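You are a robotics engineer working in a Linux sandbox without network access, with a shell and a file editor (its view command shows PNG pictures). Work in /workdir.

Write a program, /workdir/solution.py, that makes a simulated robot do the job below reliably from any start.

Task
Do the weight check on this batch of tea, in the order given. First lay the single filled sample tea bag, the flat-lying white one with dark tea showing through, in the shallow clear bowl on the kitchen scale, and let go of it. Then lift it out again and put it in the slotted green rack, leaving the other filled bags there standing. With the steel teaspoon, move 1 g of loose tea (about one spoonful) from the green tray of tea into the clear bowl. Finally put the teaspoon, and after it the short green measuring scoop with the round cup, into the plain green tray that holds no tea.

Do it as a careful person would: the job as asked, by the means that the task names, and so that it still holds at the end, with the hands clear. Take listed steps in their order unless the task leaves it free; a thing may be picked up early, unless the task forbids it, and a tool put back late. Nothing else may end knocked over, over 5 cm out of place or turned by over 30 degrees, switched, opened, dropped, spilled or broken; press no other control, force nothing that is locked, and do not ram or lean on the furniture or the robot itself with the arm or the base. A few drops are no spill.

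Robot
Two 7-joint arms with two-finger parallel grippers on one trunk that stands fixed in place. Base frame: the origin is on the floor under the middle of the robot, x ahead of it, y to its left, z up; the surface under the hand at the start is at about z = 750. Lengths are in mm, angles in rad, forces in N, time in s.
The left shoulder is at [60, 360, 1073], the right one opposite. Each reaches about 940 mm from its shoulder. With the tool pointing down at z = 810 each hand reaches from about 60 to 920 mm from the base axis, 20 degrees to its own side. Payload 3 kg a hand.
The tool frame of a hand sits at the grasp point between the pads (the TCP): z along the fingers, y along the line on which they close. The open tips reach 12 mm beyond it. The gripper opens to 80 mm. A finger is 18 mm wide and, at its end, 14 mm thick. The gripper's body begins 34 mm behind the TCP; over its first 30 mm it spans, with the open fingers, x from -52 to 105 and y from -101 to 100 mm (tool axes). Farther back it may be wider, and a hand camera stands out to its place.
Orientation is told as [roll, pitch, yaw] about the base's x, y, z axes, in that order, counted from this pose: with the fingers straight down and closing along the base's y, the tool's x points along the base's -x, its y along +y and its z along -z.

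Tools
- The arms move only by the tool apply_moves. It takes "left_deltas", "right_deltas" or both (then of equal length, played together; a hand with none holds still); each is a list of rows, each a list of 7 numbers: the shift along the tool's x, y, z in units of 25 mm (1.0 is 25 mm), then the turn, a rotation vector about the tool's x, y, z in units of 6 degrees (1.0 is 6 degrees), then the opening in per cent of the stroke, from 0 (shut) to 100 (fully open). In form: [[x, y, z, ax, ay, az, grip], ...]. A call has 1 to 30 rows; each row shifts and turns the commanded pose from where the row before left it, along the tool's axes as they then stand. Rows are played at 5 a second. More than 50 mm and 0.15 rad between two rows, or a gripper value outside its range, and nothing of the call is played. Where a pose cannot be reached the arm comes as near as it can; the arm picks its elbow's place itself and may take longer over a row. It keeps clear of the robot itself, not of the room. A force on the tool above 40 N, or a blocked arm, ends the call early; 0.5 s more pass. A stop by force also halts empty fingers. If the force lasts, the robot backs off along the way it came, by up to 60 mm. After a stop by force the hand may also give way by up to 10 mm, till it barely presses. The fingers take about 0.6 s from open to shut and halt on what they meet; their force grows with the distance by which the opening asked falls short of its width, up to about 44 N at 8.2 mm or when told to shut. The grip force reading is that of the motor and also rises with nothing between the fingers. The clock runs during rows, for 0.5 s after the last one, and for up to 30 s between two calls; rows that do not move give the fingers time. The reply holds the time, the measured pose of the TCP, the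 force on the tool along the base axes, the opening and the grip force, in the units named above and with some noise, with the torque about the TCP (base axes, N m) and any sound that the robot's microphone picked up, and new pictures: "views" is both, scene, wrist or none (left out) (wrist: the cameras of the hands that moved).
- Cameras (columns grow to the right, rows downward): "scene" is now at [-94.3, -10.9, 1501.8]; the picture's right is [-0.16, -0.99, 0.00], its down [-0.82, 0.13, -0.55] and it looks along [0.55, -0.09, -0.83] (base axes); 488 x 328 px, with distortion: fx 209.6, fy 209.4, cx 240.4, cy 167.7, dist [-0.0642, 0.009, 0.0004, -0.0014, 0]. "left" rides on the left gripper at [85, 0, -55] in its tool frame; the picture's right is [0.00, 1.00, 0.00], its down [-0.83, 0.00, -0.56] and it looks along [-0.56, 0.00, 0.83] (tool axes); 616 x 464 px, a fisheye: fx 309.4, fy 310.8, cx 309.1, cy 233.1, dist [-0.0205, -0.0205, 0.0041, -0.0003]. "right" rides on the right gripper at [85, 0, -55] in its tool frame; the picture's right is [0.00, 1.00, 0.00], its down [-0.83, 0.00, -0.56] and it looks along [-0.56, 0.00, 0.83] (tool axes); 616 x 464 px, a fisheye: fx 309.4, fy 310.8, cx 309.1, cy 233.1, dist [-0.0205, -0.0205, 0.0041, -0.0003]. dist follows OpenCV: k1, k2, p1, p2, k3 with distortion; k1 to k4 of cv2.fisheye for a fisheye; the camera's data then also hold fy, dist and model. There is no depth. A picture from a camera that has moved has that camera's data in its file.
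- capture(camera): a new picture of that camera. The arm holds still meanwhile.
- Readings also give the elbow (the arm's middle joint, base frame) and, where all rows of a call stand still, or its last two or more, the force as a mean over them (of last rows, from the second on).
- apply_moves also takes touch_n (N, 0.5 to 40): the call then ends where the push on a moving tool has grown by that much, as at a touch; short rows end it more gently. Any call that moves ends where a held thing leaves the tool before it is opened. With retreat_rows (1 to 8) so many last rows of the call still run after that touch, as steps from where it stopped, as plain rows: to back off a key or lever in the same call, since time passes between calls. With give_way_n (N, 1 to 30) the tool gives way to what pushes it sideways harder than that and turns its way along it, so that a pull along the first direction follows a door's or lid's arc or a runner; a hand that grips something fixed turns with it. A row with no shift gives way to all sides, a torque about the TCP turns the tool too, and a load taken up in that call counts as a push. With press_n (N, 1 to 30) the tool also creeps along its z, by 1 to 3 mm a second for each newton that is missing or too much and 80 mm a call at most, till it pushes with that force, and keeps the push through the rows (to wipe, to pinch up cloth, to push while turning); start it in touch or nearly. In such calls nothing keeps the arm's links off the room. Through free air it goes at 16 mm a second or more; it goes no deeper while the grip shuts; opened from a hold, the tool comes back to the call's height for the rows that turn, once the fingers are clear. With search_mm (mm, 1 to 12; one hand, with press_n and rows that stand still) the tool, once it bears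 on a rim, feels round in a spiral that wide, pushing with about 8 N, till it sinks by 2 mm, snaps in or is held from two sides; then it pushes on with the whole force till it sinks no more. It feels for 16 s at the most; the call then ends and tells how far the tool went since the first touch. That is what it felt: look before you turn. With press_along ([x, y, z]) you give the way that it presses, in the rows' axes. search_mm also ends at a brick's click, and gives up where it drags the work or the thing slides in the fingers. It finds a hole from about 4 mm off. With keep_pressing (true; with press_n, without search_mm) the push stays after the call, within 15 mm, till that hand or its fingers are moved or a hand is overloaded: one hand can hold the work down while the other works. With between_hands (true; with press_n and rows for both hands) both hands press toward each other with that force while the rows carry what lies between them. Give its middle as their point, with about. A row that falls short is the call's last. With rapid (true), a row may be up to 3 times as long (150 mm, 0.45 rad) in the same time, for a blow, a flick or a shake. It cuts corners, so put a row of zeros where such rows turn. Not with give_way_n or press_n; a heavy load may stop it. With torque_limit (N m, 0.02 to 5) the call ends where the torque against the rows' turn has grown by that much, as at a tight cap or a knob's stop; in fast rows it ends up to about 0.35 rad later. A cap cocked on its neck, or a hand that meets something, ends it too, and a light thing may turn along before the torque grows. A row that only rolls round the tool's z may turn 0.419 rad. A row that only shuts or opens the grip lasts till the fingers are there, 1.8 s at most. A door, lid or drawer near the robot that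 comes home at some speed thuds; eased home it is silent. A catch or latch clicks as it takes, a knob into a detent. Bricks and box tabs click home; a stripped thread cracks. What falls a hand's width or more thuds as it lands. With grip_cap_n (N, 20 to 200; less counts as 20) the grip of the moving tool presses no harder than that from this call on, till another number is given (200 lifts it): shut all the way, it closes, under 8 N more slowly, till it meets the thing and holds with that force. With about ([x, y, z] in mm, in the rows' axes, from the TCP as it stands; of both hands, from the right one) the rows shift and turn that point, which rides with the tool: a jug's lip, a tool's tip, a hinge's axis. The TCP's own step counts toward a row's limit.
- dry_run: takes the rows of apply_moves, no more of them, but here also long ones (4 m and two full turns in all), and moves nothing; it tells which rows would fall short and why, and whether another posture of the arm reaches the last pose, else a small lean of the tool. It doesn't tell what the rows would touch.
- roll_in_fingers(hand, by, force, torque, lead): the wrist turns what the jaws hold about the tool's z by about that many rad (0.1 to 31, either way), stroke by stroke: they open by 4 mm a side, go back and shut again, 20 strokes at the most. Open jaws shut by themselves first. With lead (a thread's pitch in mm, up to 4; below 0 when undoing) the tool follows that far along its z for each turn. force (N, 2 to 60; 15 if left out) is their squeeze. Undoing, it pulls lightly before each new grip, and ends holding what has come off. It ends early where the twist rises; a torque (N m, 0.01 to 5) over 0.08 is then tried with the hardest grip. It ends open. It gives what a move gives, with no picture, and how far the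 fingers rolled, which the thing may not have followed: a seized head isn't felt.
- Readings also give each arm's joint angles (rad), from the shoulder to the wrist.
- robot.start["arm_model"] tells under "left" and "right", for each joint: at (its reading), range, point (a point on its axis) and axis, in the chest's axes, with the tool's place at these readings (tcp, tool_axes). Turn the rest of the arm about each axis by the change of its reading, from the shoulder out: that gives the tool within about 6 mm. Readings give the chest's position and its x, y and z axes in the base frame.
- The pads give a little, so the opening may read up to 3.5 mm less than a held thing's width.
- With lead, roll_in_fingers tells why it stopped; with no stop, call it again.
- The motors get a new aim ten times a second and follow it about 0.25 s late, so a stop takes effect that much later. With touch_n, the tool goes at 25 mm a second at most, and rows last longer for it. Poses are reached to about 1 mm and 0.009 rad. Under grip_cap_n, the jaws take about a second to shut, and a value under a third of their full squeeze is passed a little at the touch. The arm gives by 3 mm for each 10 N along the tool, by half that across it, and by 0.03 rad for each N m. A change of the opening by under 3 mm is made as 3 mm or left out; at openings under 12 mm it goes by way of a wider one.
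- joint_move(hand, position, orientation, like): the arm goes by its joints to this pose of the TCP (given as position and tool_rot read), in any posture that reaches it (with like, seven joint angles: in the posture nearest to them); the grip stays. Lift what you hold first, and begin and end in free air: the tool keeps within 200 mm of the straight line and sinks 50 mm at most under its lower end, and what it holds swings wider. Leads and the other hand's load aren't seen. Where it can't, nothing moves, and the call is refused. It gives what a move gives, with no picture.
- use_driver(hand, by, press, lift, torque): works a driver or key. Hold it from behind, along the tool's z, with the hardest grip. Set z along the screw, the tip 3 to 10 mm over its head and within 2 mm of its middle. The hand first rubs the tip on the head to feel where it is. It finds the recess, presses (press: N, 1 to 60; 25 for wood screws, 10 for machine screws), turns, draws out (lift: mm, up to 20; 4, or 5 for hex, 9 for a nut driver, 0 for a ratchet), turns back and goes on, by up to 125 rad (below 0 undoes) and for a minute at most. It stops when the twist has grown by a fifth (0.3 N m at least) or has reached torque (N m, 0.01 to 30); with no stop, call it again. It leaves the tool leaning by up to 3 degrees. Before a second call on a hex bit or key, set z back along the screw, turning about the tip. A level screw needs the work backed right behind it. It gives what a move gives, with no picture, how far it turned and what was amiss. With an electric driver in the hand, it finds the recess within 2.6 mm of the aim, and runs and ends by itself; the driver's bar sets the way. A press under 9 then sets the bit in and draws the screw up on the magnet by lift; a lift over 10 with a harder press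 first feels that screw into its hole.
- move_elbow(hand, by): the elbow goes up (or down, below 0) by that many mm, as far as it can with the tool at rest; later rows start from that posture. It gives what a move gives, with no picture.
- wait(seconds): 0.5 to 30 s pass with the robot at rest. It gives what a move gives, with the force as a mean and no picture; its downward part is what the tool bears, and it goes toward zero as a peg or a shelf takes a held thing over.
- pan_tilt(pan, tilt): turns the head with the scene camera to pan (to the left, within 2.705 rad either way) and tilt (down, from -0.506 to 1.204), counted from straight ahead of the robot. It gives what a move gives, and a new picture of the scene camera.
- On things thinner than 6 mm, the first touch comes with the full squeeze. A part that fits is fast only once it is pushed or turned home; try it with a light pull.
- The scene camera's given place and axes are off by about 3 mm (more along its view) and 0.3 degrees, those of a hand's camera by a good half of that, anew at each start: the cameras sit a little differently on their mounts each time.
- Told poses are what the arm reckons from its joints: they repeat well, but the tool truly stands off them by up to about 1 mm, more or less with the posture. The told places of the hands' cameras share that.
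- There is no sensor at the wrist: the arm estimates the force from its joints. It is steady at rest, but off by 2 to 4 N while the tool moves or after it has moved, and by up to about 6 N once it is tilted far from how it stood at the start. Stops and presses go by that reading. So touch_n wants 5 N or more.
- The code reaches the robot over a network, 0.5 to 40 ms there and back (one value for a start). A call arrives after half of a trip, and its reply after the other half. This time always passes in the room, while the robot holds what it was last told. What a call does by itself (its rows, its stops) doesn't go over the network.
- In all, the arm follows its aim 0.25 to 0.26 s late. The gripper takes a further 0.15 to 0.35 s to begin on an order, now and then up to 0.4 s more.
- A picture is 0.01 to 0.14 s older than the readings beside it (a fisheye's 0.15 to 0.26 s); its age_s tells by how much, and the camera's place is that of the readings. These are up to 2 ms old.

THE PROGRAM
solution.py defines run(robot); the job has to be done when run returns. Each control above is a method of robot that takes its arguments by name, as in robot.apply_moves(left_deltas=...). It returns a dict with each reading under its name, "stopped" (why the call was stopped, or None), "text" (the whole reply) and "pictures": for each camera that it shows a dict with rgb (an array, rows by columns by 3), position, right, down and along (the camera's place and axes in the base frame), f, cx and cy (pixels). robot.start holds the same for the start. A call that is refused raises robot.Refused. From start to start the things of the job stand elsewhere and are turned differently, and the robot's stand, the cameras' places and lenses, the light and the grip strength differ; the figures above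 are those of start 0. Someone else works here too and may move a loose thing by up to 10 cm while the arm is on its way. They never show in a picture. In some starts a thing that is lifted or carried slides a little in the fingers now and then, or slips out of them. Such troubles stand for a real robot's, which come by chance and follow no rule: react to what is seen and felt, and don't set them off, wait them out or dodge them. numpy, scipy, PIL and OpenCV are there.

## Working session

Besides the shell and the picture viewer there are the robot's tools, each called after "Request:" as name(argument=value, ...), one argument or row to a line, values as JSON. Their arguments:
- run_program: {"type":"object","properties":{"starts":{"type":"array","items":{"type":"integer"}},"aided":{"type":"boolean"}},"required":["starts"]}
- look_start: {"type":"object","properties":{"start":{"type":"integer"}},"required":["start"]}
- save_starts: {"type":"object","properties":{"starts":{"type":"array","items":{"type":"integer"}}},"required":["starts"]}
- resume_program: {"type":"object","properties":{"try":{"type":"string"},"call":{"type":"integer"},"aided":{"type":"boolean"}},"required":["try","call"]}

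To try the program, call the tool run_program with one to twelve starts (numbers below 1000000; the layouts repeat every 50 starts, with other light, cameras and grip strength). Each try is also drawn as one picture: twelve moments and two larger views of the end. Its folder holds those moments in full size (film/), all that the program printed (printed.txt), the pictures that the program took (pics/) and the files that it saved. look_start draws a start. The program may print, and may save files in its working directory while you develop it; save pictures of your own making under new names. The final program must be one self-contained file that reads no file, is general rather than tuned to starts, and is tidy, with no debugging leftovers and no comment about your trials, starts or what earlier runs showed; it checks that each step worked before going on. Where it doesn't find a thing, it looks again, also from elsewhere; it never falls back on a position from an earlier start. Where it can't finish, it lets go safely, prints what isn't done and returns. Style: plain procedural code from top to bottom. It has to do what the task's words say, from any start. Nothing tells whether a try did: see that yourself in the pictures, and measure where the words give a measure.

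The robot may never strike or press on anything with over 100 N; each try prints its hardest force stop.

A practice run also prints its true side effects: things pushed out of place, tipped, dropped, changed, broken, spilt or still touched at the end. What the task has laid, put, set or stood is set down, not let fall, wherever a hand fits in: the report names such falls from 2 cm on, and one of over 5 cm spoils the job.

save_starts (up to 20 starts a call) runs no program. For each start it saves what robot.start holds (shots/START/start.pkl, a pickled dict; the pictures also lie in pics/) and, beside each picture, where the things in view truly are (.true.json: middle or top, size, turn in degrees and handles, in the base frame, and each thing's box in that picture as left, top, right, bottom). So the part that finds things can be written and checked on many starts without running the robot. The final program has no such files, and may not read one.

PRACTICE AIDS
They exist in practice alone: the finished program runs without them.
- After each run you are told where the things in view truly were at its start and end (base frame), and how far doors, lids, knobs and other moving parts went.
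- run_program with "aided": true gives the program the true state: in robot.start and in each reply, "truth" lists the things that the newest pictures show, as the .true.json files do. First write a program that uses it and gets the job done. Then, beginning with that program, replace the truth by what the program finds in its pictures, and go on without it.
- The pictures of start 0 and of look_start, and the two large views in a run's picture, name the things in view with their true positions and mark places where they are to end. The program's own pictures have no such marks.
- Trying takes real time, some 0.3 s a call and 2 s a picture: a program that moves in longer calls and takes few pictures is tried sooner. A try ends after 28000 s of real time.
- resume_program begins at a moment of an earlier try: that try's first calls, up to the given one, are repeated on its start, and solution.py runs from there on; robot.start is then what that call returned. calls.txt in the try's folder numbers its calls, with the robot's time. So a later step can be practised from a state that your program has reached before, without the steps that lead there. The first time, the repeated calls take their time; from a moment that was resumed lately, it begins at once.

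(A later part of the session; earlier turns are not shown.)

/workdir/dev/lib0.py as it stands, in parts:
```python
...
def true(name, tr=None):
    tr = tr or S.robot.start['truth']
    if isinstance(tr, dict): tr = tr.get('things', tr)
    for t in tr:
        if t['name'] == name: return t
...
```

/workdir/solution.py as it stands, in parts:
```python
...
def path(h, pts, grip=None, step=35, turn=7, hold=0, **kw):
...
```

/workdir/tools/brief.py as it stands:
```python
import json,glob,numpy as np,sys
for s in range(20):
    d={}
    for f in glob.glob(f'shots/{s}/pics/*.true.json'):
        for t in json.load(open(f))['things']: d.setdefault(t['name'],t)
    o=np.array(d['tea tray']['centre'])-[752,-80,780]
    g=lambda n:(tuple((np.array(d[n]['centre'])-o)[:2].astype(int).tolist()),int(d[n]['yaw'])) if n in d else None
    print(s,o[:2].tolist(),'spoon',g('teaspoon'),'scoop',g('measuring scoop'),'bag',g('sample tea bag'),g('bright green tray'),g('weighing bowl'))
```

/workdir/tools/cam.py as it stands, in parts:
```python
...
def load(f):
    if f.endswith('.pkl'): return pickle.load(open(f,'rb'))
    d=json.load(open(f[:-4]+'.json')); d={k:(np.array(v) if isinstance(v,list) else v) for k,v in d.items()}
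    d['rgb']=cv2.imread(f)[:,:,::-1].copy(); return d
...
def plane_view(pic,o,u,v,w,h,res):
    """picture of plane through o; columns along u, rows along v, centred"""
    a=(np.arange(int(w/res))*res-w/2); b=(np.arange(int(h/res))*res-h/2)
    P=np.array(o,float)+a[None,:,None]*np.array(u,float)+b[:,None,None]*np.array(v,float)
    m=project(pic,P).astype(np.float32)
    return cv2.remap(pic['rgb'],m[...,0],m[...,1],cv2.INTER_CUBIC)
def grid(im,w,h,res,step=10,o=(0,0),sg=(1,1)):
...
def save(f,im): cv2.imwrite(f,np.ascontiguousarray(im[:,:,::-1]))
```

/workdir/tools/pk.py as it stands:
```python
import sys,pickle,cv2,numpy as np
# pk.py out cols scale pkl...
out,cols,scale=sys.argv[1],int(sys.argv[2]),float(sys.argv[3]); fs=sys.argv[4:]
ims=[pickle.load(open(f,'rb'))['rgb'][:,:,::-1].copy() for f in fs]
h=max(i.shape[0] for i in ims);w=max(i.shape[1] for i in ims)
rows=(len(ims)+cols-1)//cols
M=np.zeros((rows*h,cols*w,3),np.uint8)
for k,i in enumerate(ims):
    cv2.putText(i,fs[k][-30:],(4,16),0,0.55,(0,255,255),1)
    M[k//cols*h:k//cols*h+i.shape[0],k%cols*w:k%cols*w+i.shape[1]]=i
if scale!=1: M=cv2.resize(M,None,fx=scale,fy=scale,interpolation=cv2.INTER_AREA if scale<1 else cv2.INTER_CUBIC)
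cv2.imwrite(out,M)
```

View /workdir/view/a.png

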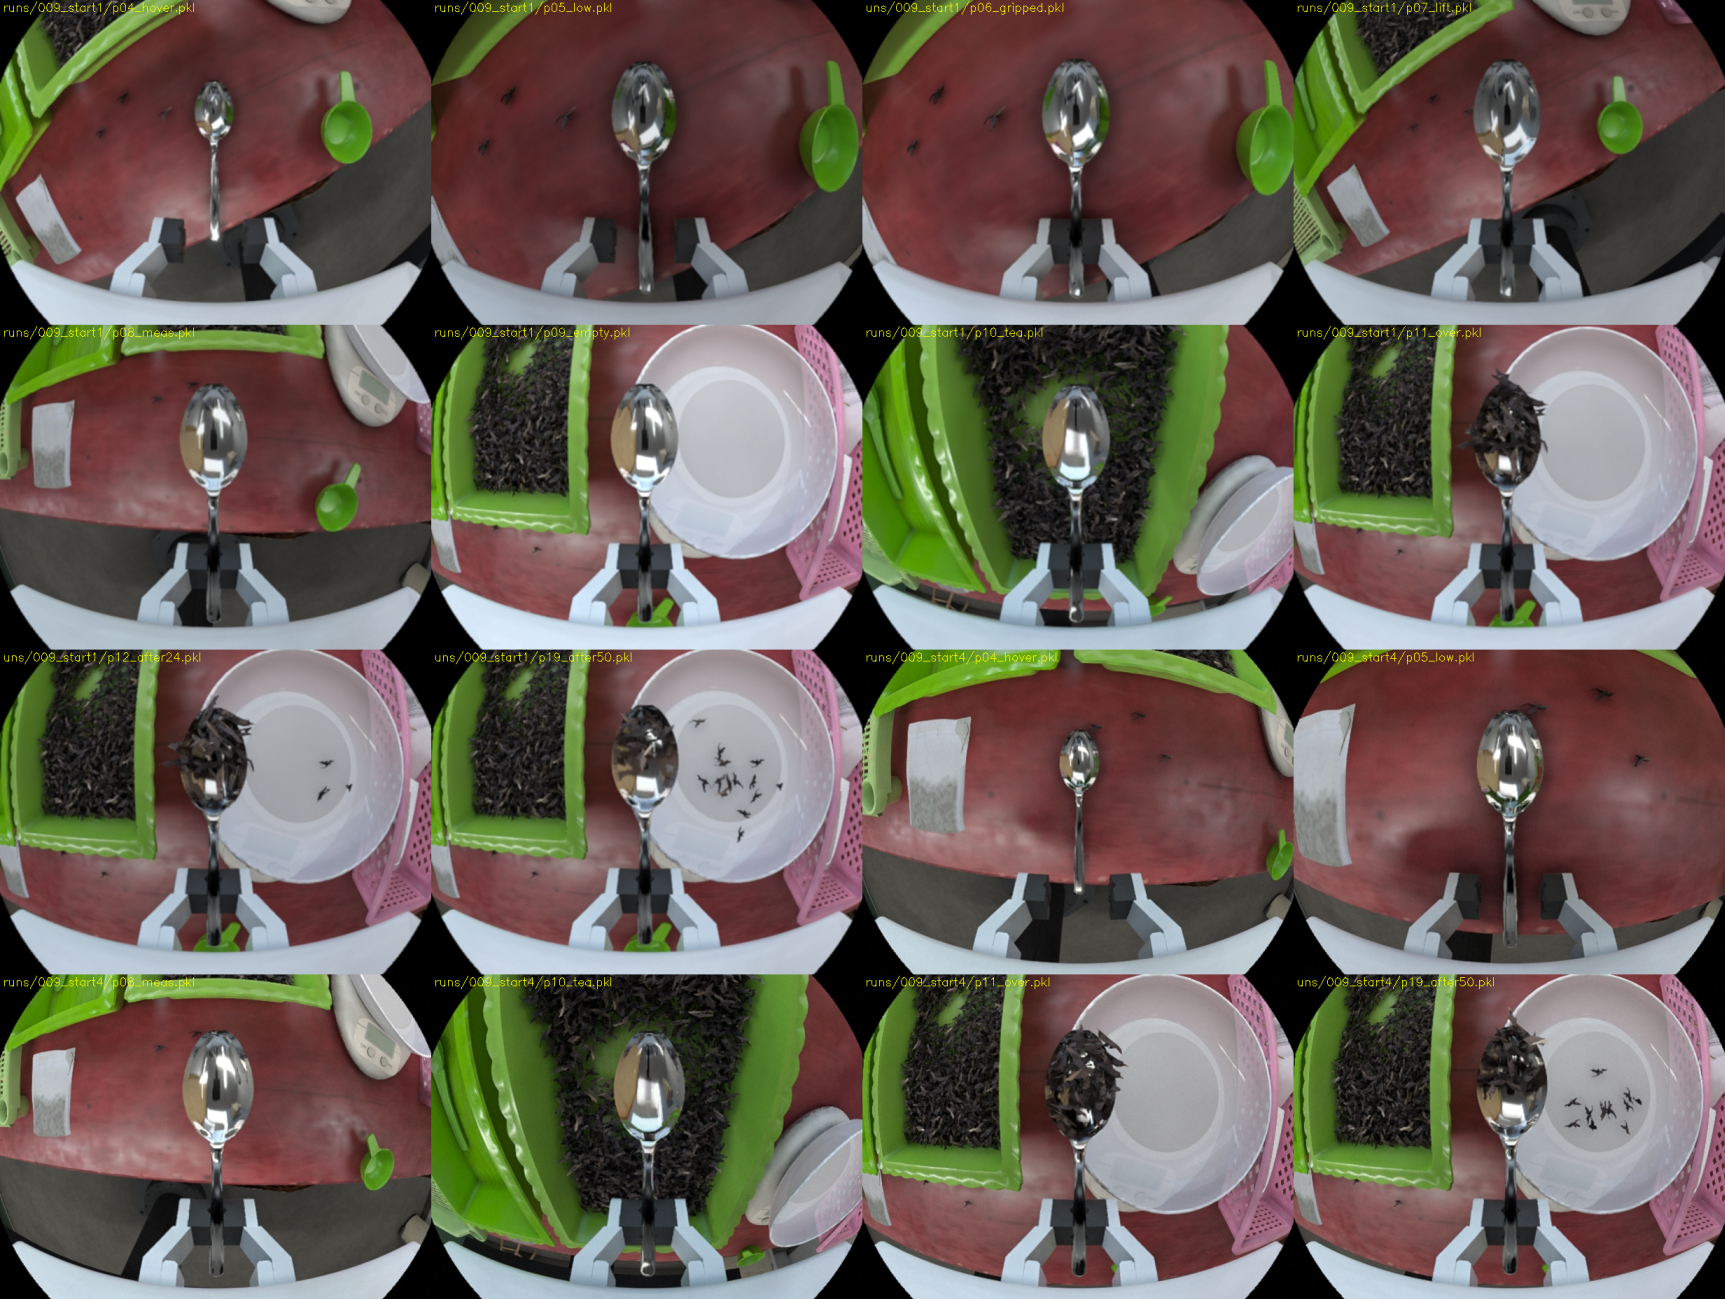

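```bash
cd /workdir && cat dev/e7.py; ls runs/008_start0 runs/007_start0; cut -c1-220 runs/008_start0/printed.txt | head -40; cat dev/e8.py
```

```text
def bag(tag):
    snap('right', tag); t = true('sample tea bag', S.truth); print(tag, t and {k: t[k] for k in t if k != 'name'})
def pinch(p, R, opening, z):
    go('right', [p[0], p[1], z + 50], R, grip=opening)
    go('right', [p[0], p[1], z + 10], R, step=20)
    go('right', [p[0], p[1], z], R, step=3, touch_n=6); show('right', 'down')
    go('right', grip=0, grip_cap_n=20); go('right', hold=3); show('right', 'shut')
def run(robot):
    init(robot)
    p, R = look_pose(np.array([400, 400, 900.]), [520, 60, 830], [0, 0, -1])
    go('left', [400, 400, 1050]); go('left', None, tool(-70)); go('left', p, R); show('left')
    go('right', [500, 0, 950], tool(0))
    R = tool(25, -15)
    pinch([510, 112], R, 44, 766.5)
    go('right', [510, 112, 800], R, step=15); go('right', [510, 60, 860], R); bag('liftA'); snap('left', 'A')
    go('right', [520, 0, 800], R); go('right', [520, 0, 769], R, step=10); go('right', grip=44); go('right', [520, 0, 800], R, step=15)
    go('right', [560, 0, 880], tool(0)); bag('laidA')
    R = tool(90, 0); c = true('sample tea bag', S.truth)['centre']
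    pinch([c[0] - 45, c[1]], R, 44, 764.5) if False else None
    R = tool(0, -10)
    pinch([c[0] - 15, c[1]], R, 30, 766)
    go('right', [c[0] - 15, c[1], 860], R); bag('liftB'); snap('left', 'B')
    R = tool(90, -10)
    go('right', [600, -150, 880], tool(45, -10)); go('right', [679, -275, 880], R); go('right', [679, -275, 825], R)
    go('right', [679, -275, 806], R, step=4, touch_n=6); show('right'); bag('bowl')
    go('right', grip=44); go('right', [679, -275, 850], R, step=15); go('right', [720, -264, 900], tool(0)); bag('laidB')
    c = true('sample tea bag', S.truth)['centre']
    R = tool(0, -15)
    pinch([c[0], c[1] - 8], R, 44, 801)
    go('right', [c[0], c[1] - 8, 900], R); bag('liftC')
    go('right', [520, 60, 900], R); bag('liftC2'); snap('left', 'C')
    go('left', [350, 520, 1050])
    go('right', [560, 260, 900], R); go('right', [588, 260, 850], R); bag('rack0')
    go('right', [588, 260, 796], R, step=5, touch_n=6); show('right'); bag('rack1')
    go('right', grip=44); go('right', [586, 260, 830], R, step=15); go('right', [560, 260, 930], R); go('right', [600, 260, 930], tool(0)); bag('laidC')
runs/007_start0:
calls.txt
film
film.png
p01_back.pkl
p02_back2.pkl
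p03_x.pkl
p04_bowlside.pkl
p05_bowlside2.pkl
p06_bag.pkl
p07_bag2.pkl
p08_endgrip.pkl
p09_pulled.pkl
p10_mid.pkl
p11_lifted.pkl
p12_overbowl.pkl
p13_inbowl.pkl
p14_laid.pkl
pics
printed.txt
solution.py

runs/008_start0:
calls.txt
film
film.png
p01_liftA.pkl
p02_A.pkl
p03_laidA.pkl
p04_liftB.pkl
p05_B.pkl
p06_bowl.pkl
p07_laidB.pkl
p08_liftC.pkl
p09_liftC2.pkl
p10_C.pkl
p11_rack0.pkl
p12_rack1.pkl
p13_laidC.pkl
pics
printed.txt
solution.py
 t 7.3 left [432.5 307.7 921.2] err [-0.5  1.2  0.5] [-0.1 -0.   0.1] F [-0.9, -0.7, 0.8] open 80.1 0.2
STOP stopped in row 4 (right hand): the force on the tool changed by as much as was asked; the commanded pose now lies on the row's line, as far along as the tool got
down t 14.2 right [510.5 112.5 768. ] err [0. 0. 0.] [0. 0. 0.] F [0.4, -1.7, 2.5] open 43.8 0.1
shut t 18.4 right [510.7 112.4 768.7] err [ 0.2 -0.1  0.7] [-0.1 -0.2  0.1] F [-0.3, -0.7, 2.2] open 2.1 23.0
liftA {'centre': [537.0, 66.0, 851.0], 'corners': [[575.0, 33.0, 875.0], [585.0, 107.0, 861.0], [490.0, 77.0, 846.0], [499.0, 30.0, 848.0]], 'top_z': 878.0}
laidA {'centre': [548.0, 14.0, 757.0], 'corners': [[599.0, -23.0, 754.0], [599.0, 54.0, 759.0], [496.0, 45.0, 756.0], [497.0, -24.0, 756.0]], 'top_z': 768.0}
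down t 31.9 right [533.6  14.4 767.2] err [0.6 0.4 1.2] [ 0.1 -0.1  0.1] F [-1.0, -0.5, 5.4] open 29.0 0.0
shut t 35.3 right [534.   14.6 767.9] err [1.  0.6 1.9] [ 0.3 -0.5  0.2] F [0.6, -0.2, 5.1] open 1.8 23.1
liftB {'centre': [547.0, 14.0, 847.0], 'corners': [[594.0, -19.0, 859.0], [591.0, 52.0, 853.0], [501.0, 37.0, 849.0], [508.0, -19.0, 851.0]], 'top_z': 862.0}
 t 43.1 right [ 680.  -275.8  805.6] err [ 1.  -0.8 -0.4] [ 0.1 -0.1  0.3] F [-0.9, -1.8, 3.2] open 1.8 23.1
bowl {'centre': [680.0, -261.0, 797.0], 'corners': [[707.0, -301.0, 798.0], [714.0, -216.0, 812.0], [640.0, -218.0, 806.0], [651.0, -304.0, 803.0]], 'top_z': 815.0}
laidB {'centre': [679.0, -261.0, 793.0], 'corners': [[718.0, -310.0, 793.0], [714.0, -208.0, 797.0], [638.0, -212.0, 799.0], [648.0, -314.0, 792.0]], 'top_z': 803.0}
down t 52.9 right [ 681.3 -269.3  803.2] err [ 2.3 -0.3  2.2] [ 0.1 -0.3  0. ] F [-2.3, -2.1, 5.5] open 43.4 0.0
shut t 57.4 right [ 681.4 -269.5  803.8] err [ 2.4 -0.5  2.8] [ 0.1 -0.6  0.3] F [-0.2, -1.6, 9.1] open 1.8 22.2
liftC {'centre': [680.0, -263.0, 886.0], 'corners': [[714.0, -298.0, 890.0], [707.0, -226.0, 891.0], [663.0, -215.0, 893.0], [652.0, -298.0, 898.0]], 'top_z': 902.0}
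liftC2 {'centre': [520.0, 65.0, 886.0], 'corners': [[554.0, 30.0, 890.0], [547.0, 102.0, 891.0], [504.0, 112.0, 894.0], [491.0, 29.0, 896.0]], 'top_z': 902.0}
rack0 {'centre': [587.0, 266.0, 838.0], 'corners': [[621.0, 231.0, 841.0], [616.0, 302.0, 843.0], [571.0, 313.0, 847.0], [557.0, 231.0, 848.0]], 'top_z': 853.0}
 t 69.0 right [586.5 258.9 798.2] err [-1.5 -1.1  2.2] [ 0.2 -0.4  0.3] F [-1.0, -0.3, 2.7] open 1.8 22.4
rack1 {'centre': [588.0, 266.0, 787.0], 'corners': [[620.0, 230.0, 790.0], [619.0, 300.0, 791.0], [574.0, 312.0, 801.0], [560.0, 231.0, 798.0]], 'top_z': 804.0}
laidC {'centre': [585.0, 266.0, 781.0], 'corners': [[624.0, 217.0, 781.0], [620.0, 318.0, 778.0], [545.0, 316.0, 781.0], [552.0, 213.0, 782.0]], 'top_z': 790.0}
def run(robot):
    init(robot)
    go('left', [560, 200, 1030], tool(0, 20)); snap('left', 'surveyL')
    go('left', [400, 480, 1080], tool(0))
    go('right', [580, -330, 1030], tool(0, 20)); snap('right', 'surveyR')
    go('right', [580, -50, 1030], tool(0, 20)); snap('right', 'surveyM')
    tt = true('tea tray', S.truth); bw = true('weighing bowl', S.truth); tx, ty = tt['centre'][:2]; bx, by = bw['centre'][:2]
    sp = true('teaspoon', S.truth); c = np.array(sp['centre']); a = np.radians(sp['yaw']); u = np.array([np.cos(a), np.sin(a), 0])
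    g = c - 15 * u; g[2] = 750 + 16
    yaw = sp['yaw'] + 180
    if yaw > 260: yaw -= 360
    R = tool(yaw, T)
    slerp_yaw('right', g + [0, 0, 100], 0, yaw, 20, T); go('right', g + [0, 0, 70], grip=30); snap('right', 'hover')
    go('right', g + [0, 0, 5], R, step=20); snap('right', 'low')
    go('right', g - [0, 0, 5], R, touch_n=5, step=2); show('right', 'touch')
    p, _ = pose('right'); go('right', p + [0, 0, 1.5], R)
    go('right', None, None, grip=0); go('right', None, None, hold=3); show('right', 'shut'); snap('right', 'gripped')
    go('right', g + [0, 0, 110], R); snap('right', 'lift'); inhand()
    slerp_yaw('right', [tx - 270, ty, 870], yaw, 182, T, T); snap('right', 'meas'); inhand()
    view = ([bx + 20, by + 70, 850], 2, -3)
    spath([view]); snap('right', 'empty')
    for k, (y, x1, z) in enumerate([(0, 88, 772), (-32, 84, 774)]):
        y += ty
        spath([([tx + 33, y, 865], 2, 0), ([tx + 33, y, 810], 2, 20)]); snap('right', 'tea')
        spath([([tx + 33, y, z], 2, 20)], step=15); 
        spath([([tx + x1, y + 1, z], 2, 12), ([tx + x1 + 3, y + 1, 805], 2, 0), ([tx + x1, y + 1, 865], 2, 0)], step=8, turn=3)
        spath([view], step=25); snap('right', 'over'); inhand()
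        for i, a in enumerate((24, 28, 31, 34, 37, 40, 44, 50)):
            px, py = bx + (12 if k else -18), by - 25 + 6 * i
            spath([([px + 8, py, 845], 2, 0), ([px, py, 809], 2, 22), ([px, py, 805], 2, a)], step=20, turn=6, hold=3)
            spath([([px, py, 809], 2, 22), ([px + 8, py, 845], 2, 0), view], step=25, turn=7); snap('right', 'after%d' % a)
        inhand()
```

```bash
cd /workdir && python3 tools/pk.py view/a.png 4 0.7 $(ls runs/008_start0/p*.pkl | head -12)
```

```text
(no output)
```

View /workdir/view/a.png

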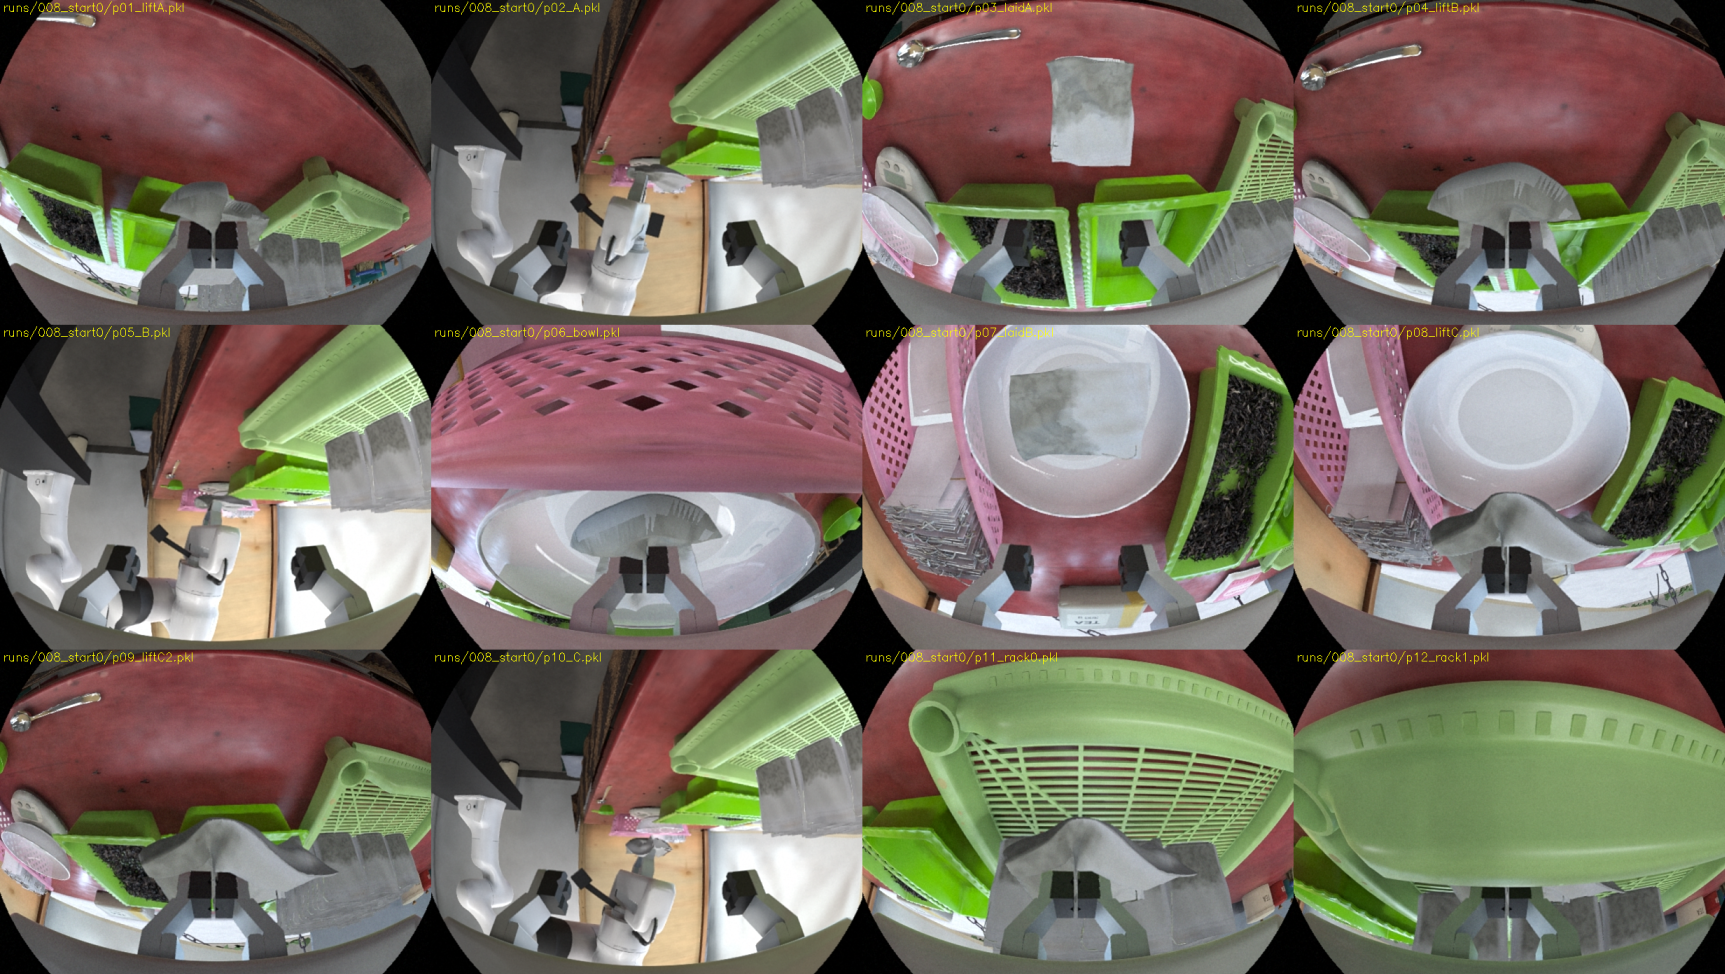

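```bash
cd /workdir && grep -l dry_run dev/*.py; grep -n -B1 -A3 dry_run dev/*.py | head -40; grep -h -i -E "short|reach" runs/*/printed.txt | cut -c1-420 | head -14; python3 - <<'EOF'
import pickle
d=pickle.load(open('shots/0/start.pkl','rb'))
print(d.keys()); print(d['arm_model']['right']); print({k:v for k,v in d['pictures']['right'].items() if k!='rgb'})
EOF
```

```text
dict_keys(['stopped', 'text', 't', 'left_position', 'left_tool_rot', 'left_force', 'left_ft_torque', 'left_opening', 'left_finger_force', 'left_joint angles', 'left_elbow', 'right_position', 'right_tool_rot', 'right_force', 'right_ft_torque', 'right_opening', 'right_finger_force', 'right_joint angles', 'right_elbow', 'chest position', 'chest axes', 'head pan, tilt', 'pictures', 'arm_model'])
{'at': [0.09687, 0.07348, 0.03107, 2.08497, -0.00262, 0.98279, 0.12985], 'range': [[-2.86234, 2.86234], [-1.72788, 1.72788], [-2.86234, 2.86234], [0.10472, 3.03687], [-2.86234, 2.86234], [-0.57596, 3.12414], [-3.64774, 2.07694]], 'point': [[60.0, -360.0, 0.0], [60.0, -360.0, 0.0], [83.1, -357.8, 315.1], [164.7, -347.2, 309.1], [527.0, -300.3, 164.9], [527.0, -300.3, 164.9], [614.3, -288.9, 57.9]], 'axis': [[0.0, 0.0, 1.0], [-0.0968, 0.9953, 0.0], [0.0731, 0.0071, 0.9973], [-0.1276, 0.9918, 0.0023], [0.8253, 0.1075, -0.5543], [-0.1291, 0.9916, 0.0], [0.0005, 0.0001, -1.0]], 'slides': [False, False, False, False, False, False, False], 'tcp': [614.4, -288.9, -42.1], 'tool_axes': [[-1.0, 0.0003, -0.0005], [0.0003, 1.0, 0.0001], [0.0005, 0.0001, -1.0]]}
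{'position': array([ 528.5, -288.9, 1085.1]), 'right': array([1.7e-03, 1.0e+00, 6.0e-04]), 'down': array([ 0.8259, -0.0017,  0.5639]), 'along': array([ 5.639e-01, -5.000e-04, -8.259e-01]), 'f': 309.4, 'cx': 309.1, 'cy': 233.1, 'fy': 310.8, 'dist': array([-0.0205, -0.0205,  0.0041, -0.0003]), 'model': 'fisheye', 'age_s': 0.25}
```

```bash
cd /workdir
cat > tools/rim.py <<'EOF'
import sys; sys.path.insert(0,'tools')
from cam import *
def T(pic,n):
    for t in pic['truth'] or []:
        if t['name']==n: return t
ims=[]
for f,z in [('runs/009_start4/p04_hover.pkl',759),('runs/009_start4/p05_low.pkl',759),('runs/009_start1/p04_hover.pkl',759),('runs/009_start1/p05_low.pkl',759),('runs/010_start7/p10_spoon.pkl',759),('runs/010_start14/p10_spoon.pkl',759)]:
    p=load(f); t=T(p,'teaspoon'); a=np.radians(t['yaw']); u=[np.cos(a),np.sin(a),0]; v=[np.sin(a),-np.cos(a),0]
    c=np.array(t['centre']); c[2]=z
    im=plane_view(p,c,u,v,170,44,0.15); ims.append(grid(im,170,44,0.15,step=5))
    print(f,(p['position']-c)@np.array([u,v,[0,0,1]]).T)
save('view/a.png',np.vstack(ims))
EOF
python3 tools/rim.py
```

```text
runs/009_start4/p04_hover.pkl [ 45.82097022   0.79917954 157.        ]
runs/009_start4/p05_low.pkl [45.82620382  0.69931659 92.3       ]
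runs/009_start1/p04_hover.pkl [ 46.35127689  -1.5681615  157.2       ]
runs/009_start1/p05_low.pkl [46.28379602 -2.10243327 92.2       ]
runs/010_start7/p10_spoon.pkl [ -2.0124315  -54.76312737 180.2       ]
runs/010_start14/p10_spoon.pkl [ 42.90754429 -31.95751309 178.7       ]
```

View /workdir/view/a.png

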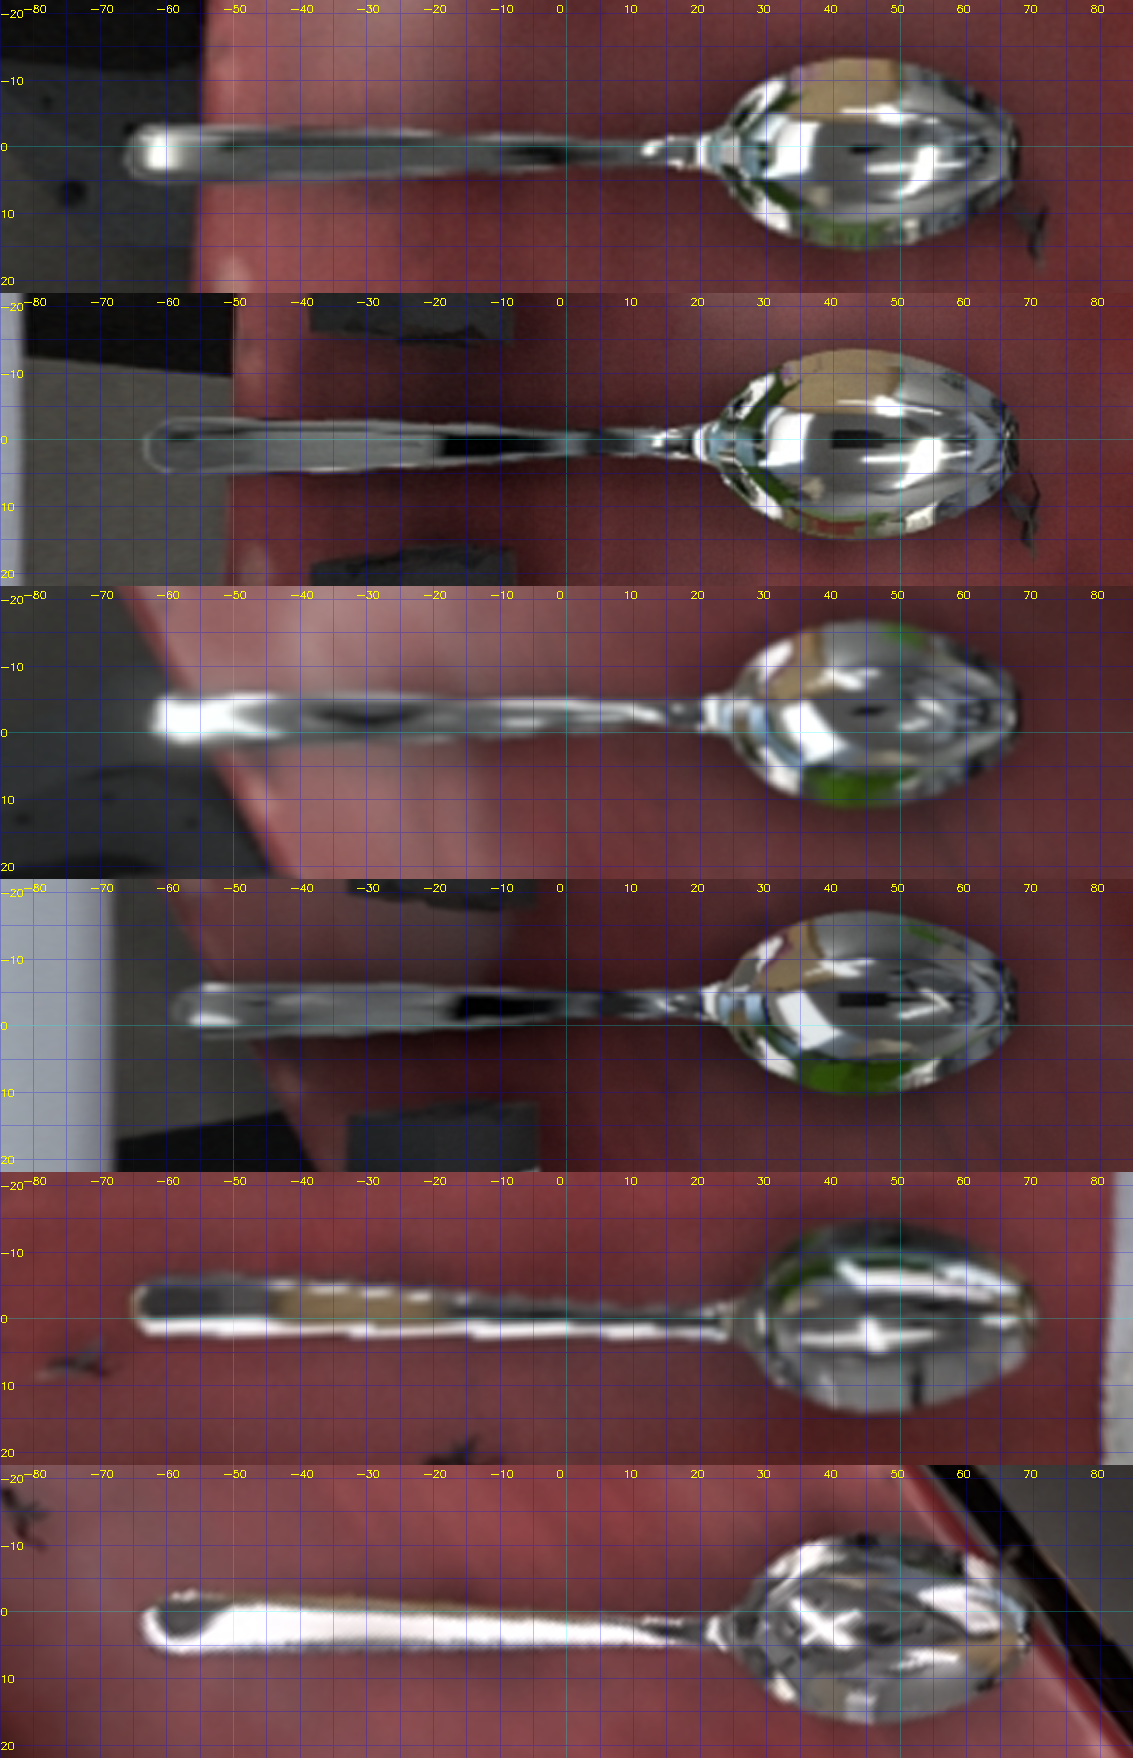

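```bash
cd /workdir && python3 - <<'EOF'
import json,glob,numpy as np
for s in range(20):
    d={}
    for f in glob.glob(f'shots/{s}/pics/*.true.json'):
        for t in json.load(open(f))['things']: d.setdefault(t['name'],t)
    print(s,[ [int(v) for v in d[n]['size']] for n in ('teaspoon','measuring scoop','sample tea bag','weighing bowl','tea tray','bright green tray') if n in d], d['teaspoon'].get('tilt'), d['teaspoon']['foot_top_z'])
EOF
```

```text
0 [[140, 29, 14], [74, 51, 25], [72, 16, 100], [159, 159, 38], [155, 289, 60], [155, 289, 60]] 0 [750.0, 764.0]
1 [[140, 29, 14], [74, 51, 25], [72, 16, 100], [159, 159, 38], [155, 289, 60], [155, 289, 60]] 0 [750.0, 764.0]
2 [[140, 29, 14], [74, 51, 25], [72, 16, 100], [159, 159, 38], [155, 289, 60], [155, 289, 60]] 0 [750.0, 764.0]
3 [[140, 29, 14], [74, 51, 25], [72, 16, 100], [159, 159, 38], [155, 289, 60], [155, 289, 60]] 0 [750.0, 764.0]
4 [[140, 29, 14], [74, 51, 25], [72, 16, 100], [159, 159, 38], [155, 289, 60], [155, 289, 60]] 0 [750.0, 764.0]
5 [[140, 29, 14], [74, 51, 25], [72, 16, 100], [159, 159, 38], [155, 289, 60], [155, 289, 60]] 0 [750.0, 764.0]
6 [[140, 29, 14], [74, 51, 25], [72, 16, 100], [159, 159, 38], [155, 289, 60], [155, 289, 60]] 0 [750.0, 764.0]
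7 [[140, 29, 14], [74, 51, 25], [72, 16, 100], [159, 159, 38], [155, 289, 60], [155, 289, 60]] 0 [750.0, 764.0]
8 [[140, 29, 14], [74, 51, 25], [72, 16, 100], [159, 159, 38], [155, 289, 60], [155, 289, 60]] 0 [750.0, 764.0]
9 [[140, 29, 14], [74, 51, 25], [72, 16, 100], [159, 159, 38], [155, 289, 60], [155, 289, 60]] 0 [750.0, 764.0]
10 [[140, 29, 14], [74, 51, 25], [72, 16, 100], [159, 159, 38], [155, 289, 60], [155, 289, 60]] 0 [750.0, 764.0]
11 [[140, 29, 14], [74, 51, 25], [72, 16, 100], [159, 159, 38], [155, 289, 60], [155, 289, 60]] 0 [750.0, 764.0]
12 [[140, 29, 14], [74, 51, 25], [72, 16, 100], [159, 159, 38], [155, 289, 60], [155, 289, 60]] 0 [750.0, 764.0]
13 [[140, 29, 14], [74, 51, 25], [72, 16, 100], [159, 159, 38], [155, 289, 60], [155, 289, 60]] 0 [750.0, 764.0]
14 [[140, 29, 14], [74, 51, 25], [72, 16, 100], [159, 159, 38], [155, 289, 60], [155, 289, 60]] 0 [750.0, 764.0]
15 [[140, 29, 14], [74, 51, 25], [72, 16, 100], [159, 159, 38], [155, 289, 60], [155, 289, 60]] 0 [750.0, 764.0]
16 [[140, 29, 14], [74, 51, 25], [72, 16, 100], [159, 159, 38], [155, 289, 60], [155, 289, 60]] 0 [750.0, 764.0]
17 [[140, 29, 14], [74, 51, 25], [72, 16, 100], [159, 159, 38], [155, 289, 60], [155, 289, 60]] 0 [750.0, 764.0]
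18 [[140, 29, 14], [74, 51, 25], [72, 16, 100], [159, 159, 38], [155, 289, 60], [155, 289, 60]] 0 [750.0, 764.0]
19 [[140, 29, 14], [74, 51, 25], [72, 16, 100], [159, 159, 38], [155, 289, 60], [155, 289, 60]] 0 [750.0, 764.0]
```

```bash
cd /workdir && cat > tools/rect.py <<'EOF'
import sys; sys.path.insert(0,'tools')
from cam import *
def T(pic,n):
    for t in pic['truth'] or []:
        if t['name']==n: return t
ims=[]
for f,z in [('runs/010_start3/p01_surveyL.pkl',805),('runs/010_start3/p05_rack.pkl',805)]:
    p=load(f); t=T(p,'slotted rack'); c=np.array(t['centre']); c[2]=z; c[0]-=150
    im=plane_view(p,c,[0,1,0],[1,0,0],360,240,0.45); ims.append(grid(im,360,240,0.45,step=10,o=(0,-150))); print(p['position']-c)
A=np.hstack(ims); ims=[]
for f in ['runs/010_start3/p09_scoop.pkl','runs/010_start14/p09_scoop.pkl','runs/010_start8/p09_scoop.pkl']:
    p=load(f); t=T(p,'measuring scoop'); a=np.radians(t['yaw']); u=[np.cos(a),np.sin(a),0]; v=[np.sin(a),-np.cos(a),0]
    c=np.array(t['centre']); c[2]=775
    im=plane_view(p,c,u,v,96,70,0.18); ims.append(grid(im,96,70,0.18,step=5))
B=np.hstack(ims); W=max(A.shape[1],B.shape[1])
pad=lambda X:np.pad(X,((0,0),(0,W-X.shape[1]),(0,0)))
save('view/a.png',np.vstack([pad(A),pad(B)]))
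EOF
python3 tools/rect.py
```

```text
[-53.5 -34.7 304.8]
[-127.9  -88.1  188.4]
```

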